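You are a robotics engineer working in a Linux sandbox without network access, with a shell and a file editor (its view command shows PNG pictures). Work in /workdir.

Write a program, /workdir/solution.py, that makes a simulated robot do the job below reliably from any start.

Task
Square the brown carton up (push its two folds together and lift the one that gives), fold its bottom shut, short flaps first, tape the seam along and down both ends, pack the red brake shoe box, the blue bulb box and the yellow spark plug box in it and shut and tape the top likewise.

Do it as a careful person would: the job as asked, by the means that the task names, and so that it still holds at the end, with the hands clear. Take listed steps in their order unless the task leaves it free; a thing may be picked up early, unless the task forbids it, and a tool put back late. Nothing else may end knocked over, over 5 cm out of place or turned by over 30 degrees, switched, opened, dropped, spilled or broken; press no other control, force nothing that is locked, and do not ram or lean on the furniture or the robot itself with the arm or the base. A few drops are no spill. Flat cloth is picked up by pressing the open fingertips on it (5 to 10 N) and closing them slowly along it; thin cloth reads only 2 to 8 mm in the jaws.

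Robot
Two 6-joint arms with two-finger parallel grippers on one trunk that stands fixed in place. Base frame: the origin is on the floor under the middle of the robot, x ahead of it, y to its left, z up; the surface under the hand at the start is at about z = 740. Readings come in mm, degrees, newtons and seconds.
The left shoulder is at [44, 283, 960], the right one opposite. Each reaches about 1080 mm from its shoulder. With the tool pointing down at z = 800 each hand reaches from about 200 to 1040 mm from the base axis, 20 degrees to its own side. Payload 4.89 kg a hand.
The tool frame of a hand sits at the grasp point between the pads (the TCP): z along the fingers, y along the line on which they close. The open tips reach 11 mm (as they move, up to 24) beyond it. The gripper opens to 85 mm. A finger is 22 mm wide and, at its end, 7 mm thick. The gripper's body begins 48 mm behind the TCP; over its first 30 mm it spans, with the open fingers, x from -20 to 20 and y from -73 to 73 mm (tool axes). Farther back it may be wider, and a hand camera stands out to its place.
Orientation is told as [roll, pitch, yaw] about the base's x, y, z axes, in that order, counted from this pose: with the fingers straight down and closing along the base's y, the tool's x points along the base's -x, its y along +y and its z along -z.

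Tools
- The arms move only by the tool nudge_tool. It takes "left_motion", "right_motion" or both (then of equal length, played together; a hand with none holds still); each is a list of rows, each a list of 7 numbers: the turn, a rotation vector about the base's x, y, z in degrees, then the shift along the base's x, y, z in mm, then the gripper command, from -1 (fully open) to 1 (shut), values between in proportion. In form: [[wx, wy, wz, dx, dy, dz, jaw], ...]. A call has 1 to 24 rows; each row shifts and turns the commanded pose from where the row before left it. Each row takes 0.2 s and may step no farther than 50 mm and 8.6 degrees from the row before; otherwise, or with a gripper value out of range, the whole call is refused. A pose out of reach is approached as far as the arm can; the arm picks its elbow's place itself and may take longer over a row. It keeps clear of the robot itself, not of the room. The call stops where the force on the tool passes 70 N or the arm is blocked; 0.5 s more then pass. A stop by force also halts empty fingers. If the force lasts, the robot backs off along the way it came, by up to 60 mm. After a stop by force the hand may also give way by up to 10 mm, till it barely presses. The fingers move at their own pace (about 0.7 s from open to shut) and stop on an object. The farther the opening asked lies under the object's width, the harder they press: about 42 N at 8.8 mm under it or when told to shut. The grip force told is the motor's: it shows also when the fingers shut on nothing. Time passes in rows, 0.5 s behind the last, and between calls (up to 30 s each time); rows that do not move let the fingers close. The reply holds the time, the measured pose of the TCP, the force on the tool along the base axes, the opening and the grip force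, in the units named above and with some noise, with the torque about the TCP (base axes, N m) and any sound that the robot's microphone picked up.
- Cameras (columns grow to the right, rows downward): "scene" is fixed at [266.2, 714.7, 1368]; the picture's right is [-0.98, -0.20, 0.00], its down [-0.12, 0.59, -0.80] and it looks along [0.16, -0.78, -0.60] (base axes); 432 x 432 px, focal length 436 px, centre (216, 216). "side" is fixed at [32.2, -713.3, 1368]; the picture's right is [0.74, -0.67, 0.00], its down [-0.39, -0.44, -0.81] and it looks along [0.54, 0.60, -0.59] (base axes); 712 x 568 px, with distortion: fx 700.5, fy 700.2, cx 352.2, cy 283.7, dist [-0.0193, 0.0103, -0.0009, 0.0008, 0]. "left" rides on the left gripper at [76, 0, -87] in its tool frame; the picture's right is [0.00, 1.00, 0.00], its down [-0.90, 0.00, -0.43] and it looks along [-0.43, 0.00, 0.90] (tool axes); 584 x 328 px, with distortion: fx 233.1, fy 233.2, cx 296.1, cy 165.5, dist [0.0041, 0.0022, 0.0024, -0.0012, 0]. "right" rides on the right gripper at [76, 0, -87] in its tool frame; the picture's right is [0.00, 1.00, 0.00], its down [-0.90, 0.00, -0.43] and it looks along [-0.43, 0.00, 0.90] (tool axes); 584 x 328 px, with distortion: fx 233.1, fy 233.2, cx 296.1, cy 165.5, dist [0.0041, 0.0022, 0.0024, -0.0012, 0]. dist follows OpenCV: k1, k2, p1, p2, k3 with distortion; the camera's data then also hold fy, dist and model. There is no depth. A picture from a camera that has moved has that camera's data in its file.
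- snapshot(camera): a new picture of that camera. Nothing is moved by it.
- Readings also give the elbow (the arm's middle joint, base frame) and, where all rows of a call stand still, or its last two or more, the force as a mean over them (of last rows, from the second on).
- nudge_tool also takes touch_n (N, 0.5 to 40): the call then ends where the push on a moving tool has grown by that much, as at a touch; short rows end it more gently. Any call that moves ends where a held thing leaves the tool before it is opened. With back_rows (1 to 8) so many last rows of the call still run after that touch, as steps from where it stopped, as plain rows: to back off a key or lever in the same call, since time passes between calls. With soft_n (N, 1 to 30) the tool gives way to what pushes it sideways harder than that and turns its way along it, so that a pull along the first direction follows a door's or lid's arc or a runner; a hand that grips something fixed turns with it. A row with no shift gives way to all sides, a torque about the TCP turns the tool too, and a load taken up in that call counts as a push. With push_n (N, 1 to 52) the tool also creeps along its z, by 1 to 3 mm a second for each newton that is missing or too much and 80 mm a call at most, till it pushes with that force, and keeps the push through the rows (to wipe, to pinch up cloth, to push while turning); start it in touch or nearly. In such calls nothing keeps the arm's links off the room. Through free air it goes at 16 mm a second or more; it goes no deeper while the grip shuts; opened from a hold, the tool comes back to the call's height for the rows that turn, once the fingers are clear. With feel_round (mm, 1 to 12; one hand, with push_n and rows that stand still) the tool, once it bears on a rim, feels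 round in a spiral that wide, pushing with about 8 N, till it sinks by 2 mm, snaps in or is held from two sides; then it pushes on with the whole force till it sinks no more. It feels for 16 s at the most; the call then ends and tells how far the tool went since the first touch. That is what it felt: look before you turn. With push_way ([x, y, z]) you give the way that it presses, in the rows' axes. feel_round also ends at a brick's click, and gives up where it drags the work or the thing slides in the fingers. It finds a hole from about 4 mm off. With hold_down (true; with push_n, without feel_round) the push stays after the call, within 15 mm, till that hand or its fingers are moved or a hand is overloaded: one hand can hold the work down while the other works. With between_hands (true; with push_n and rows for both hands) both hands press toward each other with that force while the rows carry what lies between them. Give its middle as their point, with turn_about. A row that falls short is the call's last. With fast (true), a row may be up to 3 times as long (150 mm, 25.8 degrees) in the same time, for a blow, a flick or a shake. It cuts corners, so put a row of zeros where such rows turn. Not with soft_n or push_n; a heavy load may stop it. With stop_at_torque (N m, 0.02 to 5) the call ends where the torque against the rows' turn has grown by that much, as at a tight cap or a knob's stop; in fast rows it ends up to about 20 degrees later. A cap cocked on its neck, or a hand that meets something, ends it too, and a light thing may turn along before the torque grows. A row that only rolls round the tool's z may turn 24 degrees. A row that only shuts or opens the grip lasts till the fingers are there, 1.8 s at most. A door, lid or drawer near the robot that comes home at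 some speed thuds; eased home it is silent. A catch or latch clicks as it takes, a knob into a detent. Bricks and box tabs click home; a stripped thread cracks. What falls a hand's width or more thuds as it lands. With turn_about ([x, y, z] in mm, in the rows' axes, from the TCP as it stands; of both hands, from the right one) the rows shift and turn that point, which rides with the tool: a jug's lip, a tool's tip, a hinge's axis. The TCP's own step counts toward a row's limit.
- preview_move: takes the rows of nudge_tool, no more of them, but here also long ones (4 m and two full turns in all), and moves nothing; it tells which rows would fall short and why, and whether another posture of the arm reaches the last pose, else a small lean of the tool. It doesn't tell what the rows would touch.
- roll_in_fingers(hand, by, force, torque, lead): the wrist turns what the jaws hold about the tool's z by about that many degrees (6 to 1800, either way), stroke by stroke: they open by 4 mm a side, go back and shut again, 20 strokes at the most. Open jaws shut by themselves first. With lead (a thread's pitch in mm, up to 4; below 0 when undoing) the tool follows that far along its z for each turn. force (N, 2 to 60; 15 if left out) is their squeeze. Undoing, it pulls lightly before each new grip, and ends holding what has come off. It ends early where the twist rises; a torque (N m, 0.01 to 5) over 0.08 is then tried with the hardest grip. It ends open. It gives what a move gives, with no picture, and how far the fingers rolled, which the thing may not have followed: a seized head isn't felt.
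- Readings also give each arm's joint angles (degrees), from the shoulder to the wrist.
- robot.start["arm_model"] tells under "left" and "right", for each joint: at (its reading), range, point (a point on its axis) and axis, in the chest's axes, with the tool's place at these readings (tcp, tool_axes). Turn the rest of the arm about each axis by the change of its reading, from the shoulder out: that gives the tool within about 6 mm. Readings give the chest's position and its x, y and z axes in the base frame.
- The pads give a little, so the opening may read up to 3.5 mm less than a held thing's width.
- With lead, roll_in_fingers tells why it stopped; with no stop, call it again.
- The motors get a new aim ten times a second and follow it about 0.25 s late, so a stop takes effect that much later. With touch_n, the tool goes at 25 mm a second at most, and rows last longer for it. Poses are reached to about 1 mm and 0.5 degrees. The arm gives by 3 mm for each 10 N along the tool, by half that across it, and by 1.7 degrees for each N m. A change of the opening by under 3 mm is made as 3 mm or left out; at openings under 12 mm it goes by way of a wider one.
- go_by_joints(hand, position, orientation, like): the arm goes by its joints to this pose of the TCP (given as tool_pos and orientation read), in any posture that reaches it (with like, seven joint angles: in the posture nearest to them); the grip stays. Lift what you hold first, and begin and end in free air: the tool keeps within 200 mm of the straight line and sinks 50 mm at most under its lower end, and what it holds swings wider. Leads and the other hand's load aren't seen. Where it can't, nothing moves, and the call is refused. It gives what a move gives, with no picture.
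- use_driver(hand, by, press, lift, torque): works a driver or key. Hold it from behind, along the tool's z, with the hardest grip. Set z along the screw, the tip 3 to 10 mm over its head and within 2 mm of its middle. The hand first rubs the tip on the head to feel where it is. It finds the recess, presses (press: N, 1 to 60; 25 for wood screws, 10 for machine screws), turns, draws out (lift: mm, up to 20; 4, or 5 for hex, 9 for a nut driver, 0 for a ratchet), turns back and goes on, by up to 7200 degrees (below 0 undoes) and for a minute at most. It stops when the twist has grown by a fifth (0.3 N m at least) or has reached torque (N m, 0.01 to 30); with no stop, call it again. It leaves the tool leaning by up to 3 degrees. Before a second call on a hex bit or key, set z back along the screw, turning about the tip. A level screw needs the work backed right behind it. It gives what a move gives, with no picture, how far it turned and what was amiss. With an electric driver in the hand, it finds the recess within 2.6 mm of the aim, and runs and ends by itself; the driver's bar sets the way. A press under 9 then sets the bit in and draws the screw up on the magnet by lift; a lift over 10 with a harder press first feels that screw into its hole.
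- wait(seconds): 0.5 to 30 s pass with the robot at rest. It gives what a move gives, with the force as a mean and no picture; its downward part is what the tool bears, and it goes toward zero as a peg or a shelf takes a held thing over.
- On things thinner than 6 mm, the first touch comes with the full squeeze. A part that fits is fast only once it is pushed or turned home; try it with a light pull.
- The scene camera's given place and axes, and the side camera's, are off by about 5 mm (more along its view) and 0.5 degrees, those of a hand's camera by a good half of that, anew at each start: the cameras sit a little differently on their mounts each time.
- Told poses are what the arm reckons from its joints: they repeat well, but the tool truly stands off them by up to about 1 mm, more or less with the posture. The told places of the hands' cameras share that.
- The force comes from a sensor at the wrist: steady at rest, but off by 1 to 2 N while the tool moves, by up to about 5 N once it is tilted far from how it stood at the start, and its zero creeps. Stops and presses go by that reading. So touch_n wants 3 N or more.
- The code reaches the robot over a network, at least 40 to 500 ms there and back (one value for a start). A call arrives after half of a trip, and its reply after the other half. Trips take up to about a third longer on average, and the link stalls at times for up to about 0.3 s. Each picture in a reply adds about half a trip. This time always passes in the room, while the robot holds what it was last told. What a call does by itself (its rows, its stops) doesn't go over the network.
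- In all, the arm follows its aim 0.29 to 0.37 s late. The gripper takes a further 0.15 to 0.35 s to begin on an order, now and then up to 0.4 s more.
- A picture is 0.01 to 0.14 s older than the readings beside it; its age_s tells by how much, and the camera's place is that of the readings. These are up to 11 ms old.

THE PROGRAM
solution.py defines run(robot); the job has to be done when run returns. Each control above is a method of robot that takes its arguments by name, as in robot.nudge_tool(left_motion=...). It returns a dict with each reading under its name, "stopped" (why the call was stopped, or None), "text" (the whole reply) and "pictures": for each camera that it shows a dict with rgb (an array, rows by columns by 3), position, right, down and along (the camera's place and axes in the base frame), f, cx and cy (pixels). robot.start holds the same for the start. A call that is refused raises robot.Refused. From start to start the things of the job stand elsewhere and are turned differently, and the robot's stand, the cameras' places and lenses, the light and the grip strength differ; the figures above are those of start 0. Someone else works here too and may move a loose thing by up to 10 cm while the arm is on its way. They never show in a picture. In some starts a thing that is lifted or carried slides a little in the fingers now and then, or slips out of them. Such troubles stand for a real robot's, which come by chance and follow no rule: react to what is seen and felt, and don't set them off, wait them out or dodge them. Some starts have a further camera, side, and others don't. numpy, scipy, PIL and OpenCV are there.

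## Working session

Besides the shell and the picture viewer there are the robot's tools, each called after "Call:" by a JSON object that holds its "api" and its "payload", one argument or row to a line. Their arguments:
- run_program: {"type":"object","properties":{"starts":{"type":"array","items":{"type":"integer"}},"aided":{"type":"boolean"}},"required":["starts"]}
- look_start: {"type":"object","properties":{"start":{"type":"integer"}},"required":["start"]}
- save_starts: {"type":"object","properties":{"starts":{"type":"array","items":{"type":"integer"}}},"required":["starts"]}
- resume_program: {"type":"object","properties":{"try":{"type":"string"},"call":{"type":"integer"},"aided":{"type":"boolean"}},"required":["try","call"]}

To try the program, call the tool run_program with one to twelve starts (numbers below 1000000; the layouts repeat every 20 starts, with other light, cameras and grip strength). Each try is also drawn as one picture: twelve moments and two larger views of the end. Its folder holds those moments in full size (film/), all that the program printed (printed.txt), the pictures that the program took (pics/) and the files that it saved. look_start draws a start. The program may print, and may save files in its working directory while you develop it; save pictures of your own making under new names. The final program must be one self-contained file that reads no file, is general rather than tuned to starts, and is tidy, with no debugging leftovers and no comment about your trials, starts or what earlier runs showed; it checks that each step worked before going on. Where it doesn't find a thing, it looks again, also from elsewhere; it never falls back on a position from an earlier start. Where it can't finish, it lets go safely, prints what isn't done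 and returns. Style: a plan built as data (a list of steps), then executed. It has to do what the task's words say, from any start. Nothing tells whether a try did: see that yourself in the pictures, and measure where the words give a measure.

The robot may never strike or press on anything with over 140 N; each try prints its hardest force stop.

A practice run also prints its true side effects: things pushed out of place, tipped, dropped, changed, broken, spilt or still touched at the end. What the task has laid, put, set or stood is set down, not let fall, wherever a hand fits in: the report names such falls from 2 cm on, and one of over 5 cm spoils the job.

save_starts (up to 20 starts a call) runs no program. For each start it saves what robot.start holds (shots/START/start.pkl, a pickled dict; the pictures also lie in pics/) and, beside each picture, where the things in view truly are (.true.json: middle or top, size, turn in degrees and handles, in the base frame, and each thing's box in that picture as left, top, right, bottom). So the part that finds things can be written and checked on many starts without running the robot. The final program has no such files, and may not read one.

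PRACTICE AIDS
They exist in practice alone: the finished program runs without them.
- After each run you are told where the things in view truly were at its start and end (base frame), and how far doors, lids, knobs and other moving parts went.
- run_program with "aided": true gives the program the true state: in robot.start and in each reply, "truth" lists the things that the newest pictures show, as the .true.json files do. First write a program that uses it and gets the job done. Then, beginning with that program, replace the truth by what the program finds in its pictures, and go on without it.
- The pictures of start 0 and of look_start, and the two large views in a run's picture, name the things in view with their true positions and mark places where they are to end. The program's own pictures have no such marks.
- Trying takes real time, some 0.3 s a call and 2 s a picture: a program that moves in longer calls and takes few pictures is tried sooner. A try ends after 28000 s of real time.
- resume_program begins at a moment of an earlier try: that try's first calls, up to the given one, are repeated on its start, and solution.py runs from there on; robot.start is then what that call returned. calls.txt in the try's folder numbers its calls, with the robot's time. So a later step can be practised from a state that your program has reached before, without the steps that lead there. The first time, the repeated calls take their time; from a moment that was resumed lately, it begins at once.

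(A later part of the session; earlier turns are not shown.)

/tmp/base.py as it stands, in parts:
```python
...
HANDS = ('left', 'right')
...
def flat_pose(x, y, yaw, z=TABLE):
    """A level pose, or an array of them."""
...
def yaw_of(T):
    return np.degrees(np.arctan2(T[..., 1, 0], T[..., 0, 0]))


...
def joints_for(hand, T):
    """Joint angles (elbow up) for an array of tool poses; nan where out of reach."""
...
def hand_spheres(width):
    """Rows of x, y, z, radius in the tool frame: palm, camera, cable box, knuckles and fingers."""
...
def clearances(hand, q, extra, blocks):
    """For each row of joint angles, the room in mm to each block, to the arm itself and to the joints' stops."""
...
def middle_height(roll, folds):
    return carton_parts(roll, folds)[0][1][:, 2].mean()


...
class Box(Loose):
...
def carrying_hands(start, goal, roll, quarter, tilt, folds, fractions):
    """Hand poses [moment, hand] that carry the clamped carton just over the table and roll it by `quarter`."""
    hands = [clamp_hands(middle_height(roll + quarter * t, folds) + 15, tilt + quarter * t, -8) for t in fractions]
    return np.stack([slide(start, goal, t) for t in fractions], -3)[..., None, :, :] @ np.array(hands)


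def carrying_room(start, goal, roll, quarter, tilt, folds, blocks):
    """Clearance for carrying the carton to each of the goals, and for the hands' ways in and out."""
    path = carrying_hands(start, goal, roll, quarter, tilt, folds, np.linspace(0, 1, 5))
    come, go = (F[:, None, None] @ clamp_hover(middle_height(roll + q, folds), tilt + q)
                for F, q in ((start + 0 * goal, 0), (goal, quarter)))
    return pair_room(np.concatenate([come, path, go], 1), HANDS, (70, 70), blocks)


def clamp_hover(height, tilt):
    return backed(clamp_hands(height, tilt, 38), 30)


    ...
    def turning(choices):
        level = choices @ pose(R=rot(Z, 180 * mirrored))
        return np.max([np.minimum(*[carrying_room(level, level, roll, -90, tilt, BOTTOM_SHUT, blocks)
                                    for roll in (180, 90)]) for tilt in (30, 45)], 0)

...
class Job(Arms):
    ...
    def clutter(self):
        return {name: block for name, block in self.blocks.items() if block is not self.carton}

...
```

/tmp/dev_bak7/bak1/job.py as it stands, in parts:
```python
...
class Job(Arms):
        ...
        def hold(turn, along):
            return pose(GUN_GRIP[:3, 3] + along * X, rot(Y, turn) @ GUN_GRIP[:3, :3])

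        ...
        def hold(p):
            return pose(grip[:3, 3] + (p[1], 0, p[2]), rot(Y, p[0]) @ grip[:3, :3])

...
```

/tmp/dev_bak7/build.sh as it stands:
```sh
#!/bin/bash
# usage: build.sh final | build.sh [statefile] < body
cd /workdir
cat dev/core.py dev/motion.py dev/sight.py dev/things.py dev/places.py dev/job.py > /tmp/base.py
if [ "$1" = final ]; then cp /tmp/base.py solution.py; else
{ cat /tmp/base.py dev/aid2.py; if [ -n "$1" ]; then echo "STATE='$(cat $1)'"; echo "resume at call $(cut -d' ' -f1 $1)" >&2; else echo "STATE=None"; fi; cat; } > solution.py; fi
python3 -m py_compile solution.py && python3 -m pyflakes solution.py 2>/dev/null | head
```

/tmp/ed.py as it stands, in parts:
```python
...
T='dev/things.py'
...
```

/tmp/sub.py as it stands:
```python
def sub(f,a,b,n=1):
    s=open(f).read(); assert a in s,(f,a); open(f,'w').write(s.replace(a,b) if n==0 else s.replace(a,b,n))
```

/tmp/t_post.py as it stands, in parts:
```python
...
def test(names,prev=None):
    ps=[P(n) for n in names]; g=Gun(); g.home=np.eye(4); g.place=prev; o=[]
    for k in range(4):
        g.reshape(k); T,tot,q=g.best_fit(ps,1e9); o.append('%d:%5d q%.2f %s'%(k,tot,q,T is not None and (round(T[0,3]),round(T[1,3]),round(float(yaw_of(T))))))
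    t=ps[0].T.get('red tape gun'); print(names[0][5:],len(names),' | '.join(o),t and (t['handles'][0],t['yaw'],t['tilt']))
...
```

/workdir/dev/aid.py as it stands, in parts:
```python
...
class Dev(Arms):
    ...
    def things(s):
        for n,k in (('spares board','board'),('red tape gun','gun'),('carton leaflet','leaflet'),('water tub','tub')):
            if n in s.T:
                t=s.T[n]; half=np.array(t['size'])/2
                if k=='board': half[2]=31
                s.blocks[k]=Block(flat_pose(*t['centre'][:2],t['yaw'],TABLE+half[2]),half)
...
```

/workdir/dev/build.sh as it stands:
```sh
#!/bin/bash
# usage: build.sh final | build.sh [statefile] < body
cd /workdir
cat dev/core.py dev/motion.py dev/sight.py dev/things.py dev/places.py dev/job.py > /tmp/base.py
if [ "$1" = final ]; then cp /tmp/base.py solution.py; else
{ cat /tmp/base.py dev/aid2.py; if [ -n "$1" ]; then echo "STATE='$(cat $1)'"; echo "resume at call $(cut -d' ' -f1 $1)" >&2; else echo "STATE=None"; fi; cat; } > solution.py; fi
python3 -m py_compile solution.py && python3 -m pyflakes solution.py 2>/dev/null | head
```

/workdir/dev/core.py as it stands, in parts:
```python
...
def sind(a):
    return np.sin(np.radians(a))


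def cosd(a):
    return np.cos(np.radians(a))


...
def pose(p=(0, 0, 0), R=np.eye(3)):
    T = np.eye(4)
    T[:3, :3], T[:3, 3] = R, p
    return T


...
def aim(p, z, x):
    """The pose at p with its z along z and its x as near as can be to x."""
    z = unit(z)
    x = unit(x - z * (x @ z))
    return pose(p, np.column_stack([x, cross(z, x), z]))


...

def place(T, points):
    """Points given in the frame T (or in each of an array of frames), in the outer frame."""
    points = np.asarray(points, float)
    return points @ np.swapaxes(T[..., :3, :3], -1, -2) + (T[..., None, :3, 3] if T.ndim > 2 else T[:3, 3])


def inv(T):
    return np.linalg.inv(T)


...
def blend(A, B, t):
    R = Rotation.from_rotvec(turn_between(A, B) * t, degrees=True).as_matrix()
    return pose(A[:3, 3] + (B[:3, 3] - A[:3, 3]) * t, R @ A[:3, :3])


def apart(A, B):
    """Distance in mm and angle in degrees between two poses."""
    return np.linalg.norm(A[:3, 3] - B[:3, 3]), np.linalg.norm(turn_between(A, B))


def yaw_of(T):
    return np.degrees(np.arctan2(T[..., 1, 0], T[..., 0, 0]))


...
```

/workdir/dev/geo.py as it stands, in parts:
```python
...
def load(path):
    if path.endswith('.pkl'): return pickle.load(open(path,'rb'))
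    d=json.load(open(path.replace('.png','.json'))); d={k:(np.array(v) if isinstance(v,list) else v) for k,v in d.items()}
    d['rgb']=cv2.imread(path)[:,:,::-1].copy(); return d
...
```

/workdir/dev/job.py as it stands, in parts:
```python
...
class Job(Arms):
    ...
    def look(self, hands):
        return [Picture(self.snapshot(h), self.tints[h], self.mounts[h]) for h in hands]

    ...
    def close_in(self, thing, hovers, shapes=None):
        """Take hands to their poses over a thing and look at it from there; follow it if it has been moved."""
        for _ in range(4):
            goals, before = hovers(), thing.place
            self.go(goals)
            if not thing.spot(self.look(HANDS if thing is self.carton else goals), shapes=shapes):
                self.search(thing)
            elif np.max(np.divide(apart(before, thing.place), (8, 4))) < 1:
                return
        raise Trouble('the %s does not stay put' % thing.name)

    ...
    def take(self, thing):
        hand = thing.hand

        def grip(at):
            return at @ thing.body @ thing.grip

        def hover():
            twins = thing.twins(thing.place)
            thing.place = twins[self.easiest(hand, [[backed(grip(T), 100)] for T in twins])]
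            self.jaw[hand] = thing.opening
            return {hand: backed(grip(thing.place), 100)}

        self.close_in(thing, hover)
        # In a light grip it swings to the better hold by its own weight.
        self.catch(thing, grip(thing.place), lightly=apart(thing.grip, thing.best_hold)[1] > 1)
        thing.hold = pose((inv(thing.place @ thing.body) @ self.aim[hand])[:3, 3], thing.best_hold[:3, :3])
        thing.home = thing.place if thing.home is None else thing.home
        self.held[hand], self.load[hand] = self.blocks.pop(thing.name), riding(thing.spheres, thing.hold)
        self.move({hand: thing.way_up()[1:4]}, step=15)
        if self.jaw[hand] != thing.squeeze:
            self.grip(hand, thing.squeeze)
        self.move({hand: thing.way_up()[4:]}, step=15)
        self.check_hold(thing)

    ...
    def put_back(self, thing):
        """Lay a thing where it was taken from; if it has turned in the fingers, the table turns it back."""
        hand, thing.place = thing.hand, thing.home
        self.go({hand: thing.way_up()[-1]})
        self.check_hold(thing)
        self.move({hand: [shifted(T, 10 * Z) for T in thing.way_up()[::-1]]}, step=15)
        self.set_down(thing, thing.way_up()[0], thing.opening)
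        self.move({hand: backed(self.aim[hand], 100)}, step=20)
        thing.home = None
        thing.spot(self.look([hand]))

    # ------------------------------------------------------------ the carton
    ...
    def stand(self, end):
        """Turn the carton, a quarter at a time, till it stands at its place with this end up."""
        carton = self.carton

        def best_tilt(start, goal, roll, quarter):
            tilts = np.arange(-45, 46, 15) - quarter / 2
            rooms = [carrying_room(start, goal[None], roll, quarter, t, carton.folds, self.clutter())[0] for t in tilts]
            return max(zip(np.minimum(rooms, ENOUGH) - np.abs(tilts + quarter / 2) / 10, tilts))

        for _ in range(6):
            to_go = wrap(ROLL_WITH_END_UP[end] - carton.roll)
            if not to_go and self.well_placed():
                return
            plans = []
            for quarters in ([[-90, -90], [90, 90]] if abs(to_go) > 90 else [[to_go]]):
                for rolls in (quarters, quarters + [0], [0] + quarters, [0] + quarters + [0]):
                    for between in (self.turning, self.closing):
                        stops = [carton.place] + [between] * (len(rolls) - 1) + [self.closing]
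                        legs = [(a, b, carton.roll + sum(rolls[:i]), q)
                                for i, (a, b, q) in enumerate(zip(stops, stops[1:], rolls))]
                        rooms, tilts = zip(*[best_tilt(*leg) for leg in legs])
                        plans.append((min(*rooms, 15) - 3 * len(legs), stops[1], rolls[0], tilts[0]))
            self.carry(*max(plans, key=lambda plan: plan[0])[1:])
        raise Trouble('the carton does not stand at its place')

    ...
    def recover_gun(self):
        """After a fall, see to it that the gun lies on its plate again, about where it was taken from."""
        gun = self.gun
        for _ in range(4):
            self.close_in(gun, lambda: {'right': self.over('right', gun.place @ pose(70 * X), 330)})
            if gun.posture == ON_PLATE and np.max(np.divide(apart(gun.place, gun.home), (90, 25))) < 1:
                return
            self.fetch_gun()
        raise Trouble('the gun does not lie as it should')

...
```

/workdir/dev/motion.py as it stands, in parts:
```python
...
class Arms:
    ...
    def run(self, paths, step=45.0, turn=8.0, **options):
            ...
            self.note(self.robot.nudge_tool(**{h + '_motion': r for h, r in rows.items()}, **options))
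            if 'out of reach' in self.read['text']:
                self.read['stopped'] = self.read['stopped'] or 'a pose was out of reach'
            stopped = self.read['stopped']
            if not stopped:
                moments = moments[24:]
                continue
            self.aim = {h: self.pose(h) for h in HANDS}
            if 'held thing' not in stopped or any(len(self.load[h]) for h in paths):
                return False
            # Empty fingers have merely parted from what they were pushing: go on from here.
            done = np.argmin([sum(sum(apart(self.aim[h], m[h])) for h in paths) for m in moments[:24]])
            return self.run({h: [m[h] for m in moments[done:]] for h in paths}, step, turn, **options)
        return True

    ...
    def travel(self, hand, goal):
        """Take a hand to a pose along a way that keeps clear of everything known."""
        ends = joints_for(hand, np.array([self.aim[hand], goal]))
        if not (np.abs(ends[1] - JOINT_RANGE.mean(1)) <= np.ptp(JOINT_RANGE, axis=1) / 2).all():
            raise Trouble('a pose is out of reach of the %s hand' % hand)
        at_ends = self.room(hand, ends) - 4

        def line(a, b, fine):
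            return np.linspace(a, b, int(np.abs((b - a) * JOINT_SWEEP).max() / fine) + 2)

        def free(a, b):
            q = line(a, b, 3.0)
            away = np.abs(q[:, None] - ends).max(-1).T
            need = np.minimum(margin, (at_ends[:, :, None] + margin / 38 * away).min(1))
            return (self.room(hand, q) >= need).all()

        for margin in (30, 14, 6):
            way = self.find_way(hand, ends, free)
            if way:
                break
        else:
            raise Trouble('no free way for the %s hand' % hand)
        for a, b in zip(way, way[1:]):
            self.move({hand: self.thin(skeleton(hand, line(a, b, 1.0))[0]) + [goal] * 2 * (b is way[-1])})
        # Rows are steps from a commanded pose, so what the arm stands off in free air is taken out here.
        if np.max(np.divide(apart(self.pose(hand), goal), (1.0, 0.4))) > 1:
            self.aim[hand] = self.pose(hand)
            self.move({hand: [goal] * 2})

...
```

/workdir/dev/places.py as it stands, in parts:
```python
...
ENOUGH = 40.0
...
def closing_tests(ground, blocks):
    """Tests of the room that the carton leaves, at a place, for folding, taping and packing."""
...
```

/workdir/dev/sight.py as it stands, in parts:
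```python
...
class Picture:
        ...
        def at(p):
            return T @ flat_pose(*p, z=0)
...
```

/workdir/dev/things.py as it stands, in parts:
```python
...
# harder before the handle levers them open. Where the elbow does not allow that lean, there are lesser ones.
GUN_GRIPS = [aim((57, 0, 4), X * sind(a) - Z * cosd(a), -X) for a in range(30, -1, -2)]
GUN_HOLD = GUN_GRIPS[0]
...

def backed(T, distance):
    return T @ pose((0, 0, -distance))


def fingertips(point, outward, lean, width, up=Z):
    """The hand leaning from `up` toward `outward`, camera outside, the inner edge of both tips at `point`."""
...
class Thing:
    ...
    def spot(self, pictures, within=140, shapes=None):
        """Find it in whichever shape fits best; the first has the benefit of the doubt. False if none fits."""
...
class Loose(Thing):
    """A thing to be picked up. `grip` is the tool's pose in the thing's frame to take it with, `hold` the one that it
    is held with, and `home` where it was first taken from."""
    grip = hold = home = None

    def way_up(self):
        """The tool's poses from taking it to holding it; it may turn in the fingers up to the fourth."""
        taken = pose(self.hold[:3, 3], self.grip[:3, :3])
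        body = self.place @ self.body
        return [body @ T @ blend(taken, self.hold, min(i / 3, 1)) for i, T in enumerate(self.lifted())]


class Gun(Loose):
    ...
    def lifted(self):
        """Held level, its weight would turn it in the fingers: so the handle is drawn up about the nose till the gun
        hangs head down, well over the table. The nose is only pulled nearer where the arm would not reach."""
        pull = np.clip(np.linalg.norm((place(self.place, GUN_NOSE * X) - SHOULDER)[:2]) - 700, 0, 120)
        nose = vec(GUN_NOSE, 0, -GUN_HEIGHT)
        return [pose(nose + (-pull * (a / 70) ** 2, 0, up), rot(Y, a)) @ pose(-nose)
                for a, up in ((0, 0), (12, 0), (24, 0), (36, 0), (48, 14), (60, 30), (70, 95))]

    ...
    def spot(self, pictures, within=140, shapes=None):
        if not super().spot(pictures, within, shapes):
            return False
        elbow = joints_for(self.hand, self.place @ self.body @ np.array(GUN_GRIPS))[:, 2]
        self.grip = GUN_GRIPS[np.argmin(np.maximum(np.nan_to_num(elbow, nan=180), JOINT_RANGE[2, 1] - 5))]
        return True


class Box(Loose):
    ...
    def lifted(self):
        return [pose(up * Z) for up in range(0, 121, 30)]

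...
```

```bash
cd /workdir; cp -r dev /tmp/dev_bak8; cat /tmp/sub.py; cat dev/ld.py; cat > dev/st.py <<'E'
# load a saved state offline
import base64,pickle,zlib,warnings; warnings.simplefilter('ignore')
exec(open('/tmp/base.py').read())
np.set_printoptions(precision=1,suppress=True,linewidth=200)
xy=lambda T:(round(T[0,3]),round(T[1,3]),round(float(yaw_of(T))))
def state(f):
    s=object.__new__(Job); n,blob=open(f).read().split(); made={}
    def real(v):
        if isinstance(v,tuple) and len(v)==4 and isinstance(v[0],str) and v[0]=='obj':
            if v[2] not in made:
                made[v[2]]=o=object.__new__(globals()[v[1]]); o.__dict__.update({a:(np.float64(b) if a=='free' else real(b)) for a,b in v[3].items()})
            return made[v[2]]
        if isinstance(v,dict): return {a:real(b) for a,b in v.items()}
        return v
    s.__dict__.update(real(pickle.loads(zlib.decompress(base64.b64decode(blob))))); return s
E
cat > /tmp/a.py <<'E'
exec(open('dev/st.py').read())
s=state('runs/067_start84/state6.txt'); c=s.carton; B=s.clutter()
print(xy(s.turning),xy(s.closing),c.roll,c.folds.ravel())
for yaw in (-96,-93,-90,-88,-86,-84):
    st=flat_pose(483,-269,yaw)
    print(yaw,[round(carrying_room(st,s.turning[None],c.roll,-90,t,c.folds,B)[0]) for t in range(15,76,5)])
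st=flat_pose(483,-269,-87)
for t in (30,40,45,50,60):
    path = carrying_hands(st, s.turning[None], c.roll, -90, t, c.folds, np.linspace(0, 1, 5))
    come, go = (F[:, None, None] @ clamp_hover(middle_height(c.roll + q, c.folds), t + q) for F, q in ((st[None], 0), (s.turning[None], -90)))
    P=np.concatenate([come,path,go],1)[0]
    for i,h in enumerate(HANDS):
        q=joints_for(h,P[:,i]); cl=clearances(h,q,hand_spheres(70),B)
        print(t,h,{k:(round(v.min()),v.argmin()) for k,v in cl.items() if v.min()<40}, q[0])
E
dev/build.sh final; OMP_NUM_THREADS=1 python3 /tmp/a.py; sed -n 160,172p runs/067_start84/log.txt
```

```text
def sub(f,a,b,n=1):
    s=open(f).read(); assert a in s,(f,a); open(f,'w').write(s.replace(a,b) if n==0 else s.replace(a,b,n))
import sys,json,pickle,time,glob; exec(open('/tmp/base.py').read())
def L(p):
    d=json.load(open(p+'.json')); d={k:(np.array(v) if k in('position','right','down','along','dist') else v) for k,v in d.items()}; d['rgb']=cv2.imread(p+'.png')[:,:,::-1].copy()
    d['hidden']=[]; h=d.get('hand')
    if h in HANDS and 'read' in d:
        r=d['read']; T=pose(r[h+'_tool_pos'],Rotation.from_euler('xyz',r[h+'_orientation'],degrees=True).as_matrix()@DOWN); w=r[h+'_grip_width']; H=hand_parts(w)
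        if h=='left' and r[h+'_finger_force']>10:
            k=min(BOX_SIZES,key=lambda k:abs(BOX_SIZES[k][1]-w)); H+=[place(inv(box_grip(k,BOX_SIZES[k])),centred(BOX_SIZES[k]))]
        d['hidden']=[place(T,x) for x in H]
    return d
def P(p,tint=None,mount=None):
    d=L(p); q=Picture(d,np.array(d['tint']) if tint is None else tint,np.array(d['mount']) if mount is None else mount); q.d=d; q.T={t['name'].replace('brown carton ',''):t for t in d['truth'] or []}; return q
COL={'table':(0,160,0),'card':(200,150,90),'wood':(240,220,170),'tape':(255,120,0),'red':(255,0,0),'blue':(0,0,255),'yellow':(255,255,0),'grey':(70,70,70),'white':(255,255,255)}
def hueimg(p): return np.uint8(sum(p.hues[k][...,None]*np.array(c) for k,c in COL.items()).clip(0,255))
def draw(p,parts,col=(255,0,255),img=None,k=1):
    img=cv2.resize(p.rgb,None,fx=k,fy=k,interpolation=cv2.INTER_CUBIC) if img is None else img
    for _,pts in parts: cv2.polylines(img,[cv2.convexHull(np.int32(np.clip(((p.project(pts)+.5)*k-.5)*16,-1e5,1e5)))],True,col,1,cv2.LINE_AA,4)
    return img
def show(ims,cols=2):
    ims=list(ims)
    while len(ims)%cols: ims.append(0*ims[0])
    cv2.imwrite('/tmp/m.png',np.vstack([np.hstack(ims[r:r+cols]) for r in range(0,len(ims),cols)])[:,:,::-1])
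(483, -269, -90) (414, -264, -125) -180.0 [90. 90. 90. 90.  0.  0.  0.  0.]
-96 [-19, -14, -7, 3, 18, 27, 2, -22, -635, -619, -603, -587, -570]
-93 [-19, -14, -7, 3, 18, 34, 22, -25, -635, -619, -603, -587, -570]
-90 [-19, -14, -7, 3, 18, 34, 16, -33, -635, -619, -603, -587, -570]
-88 [-19, -14, -7, 3, 18, 34, 8, -40, -635, -619, -603, -587, -570]
-86 [-19, -14, -7, 3, 18, 34, -1, -48, -635, -619, -603, -587, -570]
-84 [-19, -14, -7, 3, 18, 32, -10, -56, -635, -619, -603, -587, -570]
30 left {} [ 36.8  23.2 123.9 188.2  83.9 -56.1]
30 right {'ground': (26, np.int64(6)), 'leaflet': (3, np.int64(5))} [ -50.    -5.4  140.6  124.7   49.7 -155.1]
40 left {} [ 39.8  27.2 126.1 201.8  90.6 -58.6]
40 right {'ground': (37, np.int64(6)), 'leaflet': (34, np.int64(5))} [ -55.2   -6.4  146.4  128.8   42.6 -164.3]
45 left {} [ 41.2  29.8 126.7 208.7  93.9 -60.4]
45 right {'joints': (3, np.int64(0))} [ -57.8   -6.2  149.   130.1   38.9 -169.6]
50 left {} [ 42.6  32.7 127.  215.6  97.1 -62.4]
50 right {'joints': (-44, np.int64(0))} [ -60.4   -5.5  151.4  130.8   35.2 -175.5]
60 left {} [ 45.   39.5 126.3 229.4 102.9 -67.6]
60 right {'itself': (22, np.int64(1)), 'joints': (-1, np.int64(0))} [-65.2  -2.5 155.  129.2  28.1 170.1]
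[306 643s] carry (486, -270, -90) -180.0 -> (483, -269, -90) -90 45.0 room [20.9]
[310 654s]   fit carton (90,-180,[90,90,90,90,0,0,0,0]) (483, -270, -86) q0.91 n17091 err [-3.6, -0.3] 3.4
[310 654s] TROUBLE stand (1,) a pose is out of reach of the right hand
[311 654s] t310 [400.0, -269.0, 876.0] -89.0 90  bw92 lw88 rw88 bbf90 lbf90 rbf90 fbf90 ltf0 rtf0 ftf0
[313 662s]   touch left 0.0 [-2.0, -1.5, -1.5] 
[314 668s]   touch right 0.0 [0.0, -1.6, -2.7] 
[314 668s] carry (483, -270, -86) -180.0 -> (483, -269, -90) 0 0.0 room [87.1]
[318 678s]   fit carton (90,-180,[90,90,90,90,0,0,0,0]) (487, -269, -90) q0.89 n16223 err [0.4, 1.4] -0.9
[323 684s]   fit carton (90,-180,[90,90,90,90,0,0,0,0]) (483, -272, -88) q0.89 n16206 err [-3.1, -1.8] 0.6
[326 690s] squeeze [22.2, 22.4]
[332 700s]   fit carton (90,-180,[90,90,90,90,0,0,0,0]) (485, -270, -91) q0.90 n16480 err [-0.8, -1.2] -0.7
[332 700s] carry (485, -270, -91) -180.0 -> (483, -269, -90) -90 45.0 room [21.7]
[336 711s]   fit carton (90,-180,[90,90,90,90,0,0,0,0]) (485, -269, -91) q0.91 n17168 err [-1.3, -0.1] -0.6
```

```bash
cd /workdir; sed -n 288,305p dev/job.py; cat > /tmp/a.py <<'E'
import time
exec(open('dev/st.py').read())
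s=state('runs/067_start84/state6.txt'); c=s.carton; B=s.clutter()
t=time.time()
for i in range(20): carrying_room(c.place,s.turning[None],c.roll,-90,40,c.folds,B)
print((time.time()-t)/20)
t=time.time()
for i in range(20): middle_height(30,c.folds)
print((time.time()-t)/20)
E
OMP_NUM_THREADS=1 python3 /tmp/a.py
```

```text
            self.push_folds()
            if not seen_square():
                raise Trouble('the carton has not stayed square')
        carton.maybe = []
        if apart(carton.place, self.turning)[1] > 90:
            carton.place = carton.twins(carton.place)[1]
            carton.reshape(carton.lean, -carton.roll, carton.folds)
        self.closing = closing_place(self.turning, self.blocks['ground'], self.clutter())

    def well_placed(self):
        """Whether the carton stands at its place, or near it with room enough."""
        off = np.max(np.divide(apart(self.carton.place, self.closing), (6, 2.5)))
        tests = closing_tests(self.blocks['ground'], self.clutter())
        return off < 1 or off < 8 and min(test(self.carton.place[None])[0] for test in tests) > 2

    def displaced(self):
        return apart(self.carton.place, self.closing)[0] > 25 and not self.well_placed()

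0.011365556716918945
0.0003703713417053223
```

```bash
cd /workdir; for s in 83 91 94; do echo == $s; grep -h "gun in hand\|TROUBLE\|fit tape gun\|FETCH" runs/067_start$s/log.txt | cut -c1-150; done
```

```text
== 83
[19 41s]   fit tape gun (0,) (315, -557, 0) q0.84 n8607 err [-2.5, -0.0] -0.0
[124 274s]   fit tape gun (0,) (314, -558, 0) q0.88 n7157 err [-3.8, -0.5] 0.2
[131 289s] gun in hand [-4.6, -9.7, -1.9] g0 10 N 20.8 true [-3.8, -9.8, -0.9] w 22.0
[135 296s] gun in hand [-4.6, -9.7, -1.9] g0 10 N 20.5 true [-3.6, -9.6, -1.2] w 22.0
[147 313s] gun in hand [-12.0, -15.0, 0.0] g0 10 N 20.8 true [-5.0, -11.1, -1.7] w 22.0
[164 338s] TROUBLE tape (0,) no tape is heard coming off the roll
[170 346s] gun in hand [-3.2, -11.0, -2.0] g0 10 N 20.8 true [-2.3, -10.8, -1.2] w 22.0
[176 358s]   fit tape gun (0,) (304, -558, 1) q0.88 n7071 err [-2.5, -1.3] 0.6
[196 387s]   fit tape gun (0,) (304, -558, 0) q0.88 n7199 err [-2.3, -1.4] 0.2
[203 401s] gun in hand [-4.8, -10.1, -1.8] g0 8 N 21.1 true [-4.3, -10.3, -1.0] w 22.0
[207 408s] gun in hand [-4.8, -10.1, -1.8] g0 8 N 20.4 true [-4.2, -11.0, -1.7] w 22.0
[218 424s] gun in hand [-12.0, -15.0, 0.0] g0 8 N 20.9 true [-5.1, -12.1, -1.7] w 22.0
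[235 450s] TROUBLE tape (0,) no tape is heard coming off the roll
[241 458s] gun in hand [-2.4, -10.5, -1.3] g0 8 N 20.7 true [-1.7, -11.5, -0.5] w 22.0
[247 471s]   fit tape gun (0,) (294, -557, 0) q0.88 n7151 err [-2.4, -1.5] -0.2
[270 505s]   fit tape gun (0,) (295, -558, 0) q0.86 n7217 err [-2.2, -1.1] 0.2
[277 518s] gun in hand [-12.0, -15.0, 0.0] g0 6 N 20.6 true [-6.7, -12.7, -4.1] w 22.0
[283 529s] gun in hand [-12.0, -15.0, 0.0] g0 6 N 20.5 true [-7.4, -12.8, -4.3] w 22.0
[283 529s] TROUBLE tape (0,) the gun has turned in the fingers
[290 541s] gun in hand [-12.0, -15.0, 0.0] g0 6 N 20.3 true [-6.9, -13.3, -3.8] w 22.0
[295 552s]   fit tape gun (0,) (281, -557, 0) q0.86 n7108 err [-2.5, -1.2] -0.1
[314 583s]   fit tape gun (0,) (281, -557, 0) q0.83 n7167 err [-2.4, -1.1] 0.1
[321 597s] gun in hand [-12.0, -15.0, 0.0] g0 2 N 20.8 true [-5.6, -12.4, -2.1] w 22.0
[325 605s] gun in hand [-12.0, -15.0, 0.0] g0 2 N 20.7 true [-6.2, -12.5, -2.2] w 22.0
[325 605s] TROUBLE tape (0,) the gun has turned in the fingers
[331 615s] gun in hand [-12.0, -15.0, 0.0] g0 2 N 20.6 true [-6.3, -12.6, -2.5] w 22.0
[336 627s]   fit tape gun (0,) (267, -557, 0) q0.83 n7046 err [-2.0, -1.4] -0.3
[357 661s]   fit tape gun (0,) (267, -558, 0) q0.81 n7073 err [-1.5, -1.6] -0.0
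[364 674s] gun in hand [-12.0, -15.0, 0.0] g0 0 N 20.7 true [-5.5, -12.3, -1.6] w 22.0
[368 683s] gun in hand [-12.0, -15.0, 0.0] g0 0 N 20.5 true [-6.1, -12.6, -1.5] w 22.0
[368 683s] TROUBLE tape (0,) the gun has turned in the fingers
[376 699s] gun in hand [-12.0, -15.0, 0.0] g0 0 N 19.9 true [-12.0, -14.2, -2.6] w 22.0
[381 710s]   fit tape gun (0,) (252, -558, 0) q0.81 n6983 err [-2.3, -1.6] -0.3
[401 742s]   fit tape gun (0,) (252, -558, 0) q0.81 n7102 err [-2.2, -1.4] -0.3
[408 756s] gun in hand [1.5, -13.1, 2.5] g0 0 N 20.7 true [1.9, -12.0, 2.4] w 22.0
[413 765s] gun in hand [1.5, -13.1, 2.5] g0 0 N 20.3 true [1.7, -12.0, 2.5] w 22.0
[424 780s] gun in hand [1.5, -13.1, 2.5] g0 0 N 20.3 true [1.3, -12.5, 1.8] w 22.0
[451 827s] gun in hand [1.5, -13.1, 2.5] g0 0 N 20.3 true [1.9, -13.1, 2.7] w 22.0
[462 844s] gun in hand [1.5, -13.1, 2.5] g0 0 N 20.7 true [2.3, -14.0, 1.6] w 22.8
[466 851s] gun in hand [1.5, -13.1, 2.5] g0 0 N 20.2 true [1.7, -14.2, 2.3] w 22.0
[471 863s]   fit tape gun (0,) (242, -559, 0) q0.81 n6861 err [-1.9, -1.5] -0.4
[534 971s] TROUBLE pack ('red',) injected
[642 1183s]   fit tape gun (0,) (242, -559, -1) q0.81 n7004 err [-2.0, -1.3] -0.5
[649 1198s] gun in hand [-12.0, -15.0, 0.0] g0 0 N 20.6 true [-7.4, -13.1, -1.8] w 22.0
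[652 1204s] gun in hand [-12.0, -15.0, 0.0] g0 0 N 20.5 true [-9.0, -14.2, -2.6] w 22.0
[652 1204s] TROUBLE tape (1,) the gun has turned in the fingers
== 91
[18 38s]   fit tape gun (0,) (295, -558, -1) q0.83 n8601 err [-0.9, 1.8] 0.2
[121 260s]   fit tape gun (0,) (294, -560, -1) q0.85 n7038 err [-1.7, -0.0] -0.0
[128 274s] gun in hand [0.0, -0.0, 0.0] g0 6 N 37.9 true [0.3, -10.3, -2.7] w 22.0
[132 281s] gun in hand [-12.0, -15.0, 0.0] g0 6 N 38.5 true [-3.1, -11.7, -3.4] w 22.0
[132 281s] TROUBLE tape (0,) the gun has turned in the fingers
[139 292s] gun in hand [-3.8, -13.5, -4.4] g0 6 N 38.1 true [-3.3, -12.2, -3.5] w 22.0
[145 305s]   fit tape gun (0,) (282, -561, -1) q0.85 n6975 err [-1.2, -1.1] 0.3
[164 334s]   fit tape gun (0,) (282, -561, -1) q0.83 n7028 err [-1.7, -0.6] 0.4
[171 348s] gun in hand [-0.2, -11.7, -3.6] g0 4 N 38.4 true [0.0, -10.9, -3.1] w 22.0
[174 354s] gun in hand [-0.2, -11.7, -3.6] g0 4 N 38.4 true [0.2, -10.9, -2.7] w 22.0
[185 369s] gun in hand [-0.2, -11.7, -3.6] g0 4 N 38.9 true [0.4, -10.2, -3.2] w 22.0
[213 416s] gun in hand [-0.2, -11.7, -3.6] g0 4 N 38.0 true [-0.0, -11.0, -3.2] w 22.0
[224 433s] gun in hand [-0.2, -11.7, -3.6] g0 4 N 37.9 true [0.3, -11.1, -3.5] w 22.4
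[229 441s] gun in hand [-0.2, -11.7, -3.6] g0 4 N 38.1 true [0.6, -10.6, -3.1] w 22.0
[234 452s]   fit tape gun (0,) (271, -561, -1) q0.82 n6905 err [-1.7, -1.0] 0.1
[353 661s] TROUBLE pack ('yellow',) a move was stopped: stopped in row 4 (left hand): the held thing left the tool; the commanded pose is now the meas
[445 845s]   fit tape gun (0,) (271, -561, -1) q0.78 n6897 err [-1.0, -1.1] 0.1
[452 859s] gun in hand [0.1, -14.0, -2.6] g0 0 N 38.0 true [0.5, -11.2, -2.1] w 22.0
[456 866s] gun in hand [0.1, -14.0, -2.6] g0 0 N 38.0 true [1.1, -10.5, -2.4] w 22.0
[468 883s] gun in hand [0.1, -14.0, -2.6] g0 0 N 38.1 true [0.3, -11.6, -2.4] w 22.0
[495 929s] gun in hand [0.1, -14.0, -2.6] g0 0 N 38.0 true [0.4, -12.1, -2.9] w 22.0
[505 944s] gun in hand [0.1, -14.0, -2.6] g0 0 N 38.4 true [0.6, -11.6, -2.8] w 22.4
[509 950s] gun in hand [0.1, -14.0, -2.6] g0 0 N 37.6 true [1.0, -11.5, -2.7] w 22.4
[514 961s]   fit tape gun (0,) (259, -562, -1) q0.78 n6818 err [-0.7, -0.4] 0.2
== 94
[18 37s]   fit tape gun (0,) (349, -622, 9) q0.80 n7107 err [-1.1, 0.9] 0.6
[119 264s]   fit tape gun (0,) (349, -620, 8) q0.84 n5990 err [-1.6, 2.5] 0.4
[125 277s] gun in hand [0.0, 0.0, 0.0] g0 30 N 35.3 true [0.4, -1.8, 0.8] w 22.1
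[129 284s] gun in hand [0.0, 0.0, 0.0] g0 30 N 36.0 true [0.6, -1.8, 1.9] w 22.1
[140 298s] gun in hand [0.0, 0.0, 0.0] g0 30 N 36.1 true [0.1, -1.6, 1.3] w 22.1
[168 345s] gun in hand [0.0, 0.0, 0.0] g0 30 N 36.3 true [0.4, -1.8, 1.4] w 22.1
[178 361s] gun in hand [0.0, 0.0, 0.0] g0 30 N 36.0 true [-0.5, -2.6, 0.9] w 22.1
[182 367s] gun in hand [0.0, 0.0, 0.0] g0 30 N 36.0 true [-0.1, -2.3, 0.7] w 22.1
[187 378s]   fit tape gun (0,) (349, -618, 8) q0.83 n5888 err [-1.6, 1.6] -0.0
[363 708s]   fit tape gun (0,) (352, -618, 8) q0.85 n5991 err [0.5, 2.2] 0.1
[369 720s] gun in hand [0.0, -0.0, 0.0] g0 30 N 36.0 true [0.8, -1.2, 0.9] w 22.1
[373 728s] gun in hand [-7.7, -4.5, -1.5] g0 30 N 36.0 true [-6.7, -5.3, 0.1] w 22.1
[385 744s] gun in hand [-7.7, -4.5, -1.5] g0 30 N 35.4 true [-7.6, -5.2, -0.1] w 22.1
[411 788s] gun in hand [-3.0, 18.7, -10.9] g0 30 N 35.9 true [-8.0, -5.3, -0.2] w 22.1
[421 801s] TROUBLE tape (1,) no tape is heard coming off the roll
[429 818s] gun in hand [-3.0, 18.7, -10.9] g0 30 N 35.6 true [-8.3, -5.1, -0.7] w 22.1
[434 828s]   fit tape gun (0,) (373, -614, 8) q0.84 n5959 err [-1.1, 1.8] -0.2
[461 866s]   fit tape gun (0,) (374, -614, 8) q0.85 n6023 err [-0.1, 2.2] -0.2
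[467 879s] gun in hand [0.0, 0.0, 0.0] g0 30 N 36.0 true [0.9, -1.3, -0.2] w 22.1
[472 888s] gun in hand [0.0, 0.0, 0.0] g0 30 N 36.2 true [0.7, -1.5, 0.7] w 22.1
[483 902s] gun in hand [0.0, 0.0, 0.0] g0 30 N 35.8 true [-0.1, -1.9, 1.1] w 22.1
[509 946s] gun in hand [0.0, 0.0, 0.0] g0 30 N 35.6 true [0.4, -2.1, 0.5] w 22.1
[519 960s] gun in hand [0.0, 0.0, 0.0] g0 30 N 35.7 true [-0.5, -2.2, 0.9] w 22.1
[524 969s] gun in hand [0.0, 0.0, 0.0] g0 30 N 36.4 true [-0.2, -2.2, -0.1] w 22.1
[529 980s]   fit tape gun (0,) (375, -611, 7) q0.84 n5956 err [-1.6, 2.3] 0.2
```

```bash
cd /workdir; python3 - <<'E'
exec(open('/tmp/sub.py').read())
J,T,C,M='dev/job.py','dev/things.py','dev/core.py','dev/motion.py'
sub(C,'''def yaw_of(T):''','''def close(A, B, distance, angle):
    return all(np.less(apart(A, B), (distance, angle)))


def yaw_of(T):''')
sub(M,"if np.max(np.divide(apart(self.pose(hand), goal), (1.0, 0.4))) > 1:","if not close(self.pose(hand), goal, 1.0, 0.4):")
sub(M,"any(len(self.load[h]) for h in paths):","any(len(self.load[h]) and h + ' hand' in stopped for h in paths):")
sub(J,"elif np.max(np.divide(apart(before, thing.place), (8, 4))) < 1:","elif close(before, thing.place, 8, 4):")
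sub(J,"np.max(np.divide(apart(gun.place, gun.home), (90, 25))) < 1:","close(gun.place, gun.home, 90, 25):")
sub(J,'''        off = np.max(np.divide(apart(self.carton.place, self.closing), (6, 2.5)))
        tests = closing_tests(self.blocks['ground'], self.clutter())
        return off < 1 or off < 8 and min(test(self.carton.place[None])[0] for test in tests) > 2
''','''        at, tests = self.carton.place, closing_tests(self.blocks['ground'], self.clutter())
        return (close(at, self.closing, 6, 2.5)
                or close(at, self.closing, 48, 20) and min(test(at[None])[0] for test in tests) > 2)
''')
sub(J,'''            tilts = np.arange(-45, 46, 15) - quarter / 2
            rooms = [carrying_room(start, goal[None], roll, quarter, t, carton.folds, self.clutter())[0] for t in tilts]
            return max(zip(np.minimum(rooms, ENOUGH) - np.abs(tilts + quarter / 2) / 10, tilts))
''','''            def rated(tilt):
                room = carrying_room(start, goal[None], roll, quarter, tilt, carton.folds, self.clutter())[0]
                return min(room, ENOUGH) - abs(tilt + quarter / 2) / 10, tilt

            _, rough = max(map(rated, np.arange(-45, 46, 15) - quarter / 2))
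            return max(map(rated, rough + np.arange(-10, 11, 5)))
''')
sub(J,'''                for rolls in (quarters, quarters + [0], [0] + quarters, [0] + quarters + [0]):
                    for between in (self.turning, self.closing):
                        stops =''','''                for between in (self.turning, self.closing):
                    firsts = [[]] if close(carton.place, between, 10, 5) else [[], [0]]
                    for rolls in [first + quarters + last for first in firsts for last in ([], [0])]:
                        stops =''')
# the gun pivots about the fingertips
sub(T,'''def backed(T, distance):
    return T @ pose((0, 0, -distance))


''','''def swung(grip, like):
    """A grip that is turned like another about the fingertips, where a thing pivots between them."""
    return backed(pose(backed(grip, -PIVOT)[:3, 3], like[:3, :3]), PIVOT)


''')
sub(C,'''def place(T, points):''','''def backed(T, distance):
    return T @ pose((0, 0, -distance))


def place(T, points):''')
sub(T,'''GUN_GRIPS = [aim((57, 0, 4), X * sind(a) - Z * cosd(a), -X) for a in range(30, -1, -2)]''',
'''PIVOT = 22.0
GUN_GRIPS = [backed(aim((60 + a / 3.75, 0, -15), X * sind(a) - Z * cosd(a), -X), PIVOT) for a in range(30, -1, -2)]''')
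sub(T,'''        taken = pose(self.hold[:3, 3], self.grip[:3, :3])
        body = self.place @ self.body
        return [body @ T @ blend(taken, self.hold, min(i / 3, 1)) for i, T in enumerate(self.lifted())]''',
'''        return [self.place @ self.body @ T @ swung(self.hold, blend(self.grip, self.hold, min(i / 3, 1)))
                for i, T in enumerate(self.lifted())]''')
sub(T,'''(48, 14), (60, 30), (70, 95)''','''(48, 3), (60, 6), (70, 95)''')
sub(T,'''is held with, and `home` where it was first taken from."""
    grip = hold = home = None
''','''is held with, `home` where it belongs while it is away, and `astray` how far it was last put back beside that."""
    grip = hold = home = None
    astray = np.eye(4)
''')
sub(J,'''        thing.hold = pose((inv(thing.place @ thing.body) @ self.aim[hand])[:3, 3], thing.best_hold[:3, :3])
        thing.home = thing.place if thing.home is None else thing.home
''','''        thing.hold = swung(inv(thing.place @ thing.body) @ self.aim[hand], thing.best_hold)
        thing.home = thing.place @ inv(thing.astray) if thing.home is None else thing.home
''')
sub(J,'''        thing.home = None
        thing.spot(self.look([hand]))
''','''        home, thing.home = thing.home, None
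        thing.spot(self.look([hand]))
        thing.astray = inv(home) @ thing.place
''')
E
grep -n "def close\|[^_a-z.]close[^_a-z(]" dev/core.py dev/motion.py dev/sight.py dev/things.py dev/places.py dev/job.py; dev/build.sh final
python3 dev/mont.py /tmp/m.png 3 584 runs/067_start83/c131r.png runs/067_start83/c147r.png runs/067_start83/c277r.png runs/067_start83/c321r.png runs/067_start83/c376r.png runs/067_start83/c652r.png runs/067_start91/c128r.png runs/067_start91/c132r.png runs/067_start91/c139r.png runs/067_start94/c373r.png runs/067_start94/c385r.png runs/067_start94/c411r.png
```

```text
dev/core.py:109:def close(A, B, distance, angle):
dev/job.py:119:    def close_in(self, thing, hovers, shapes=None):
```

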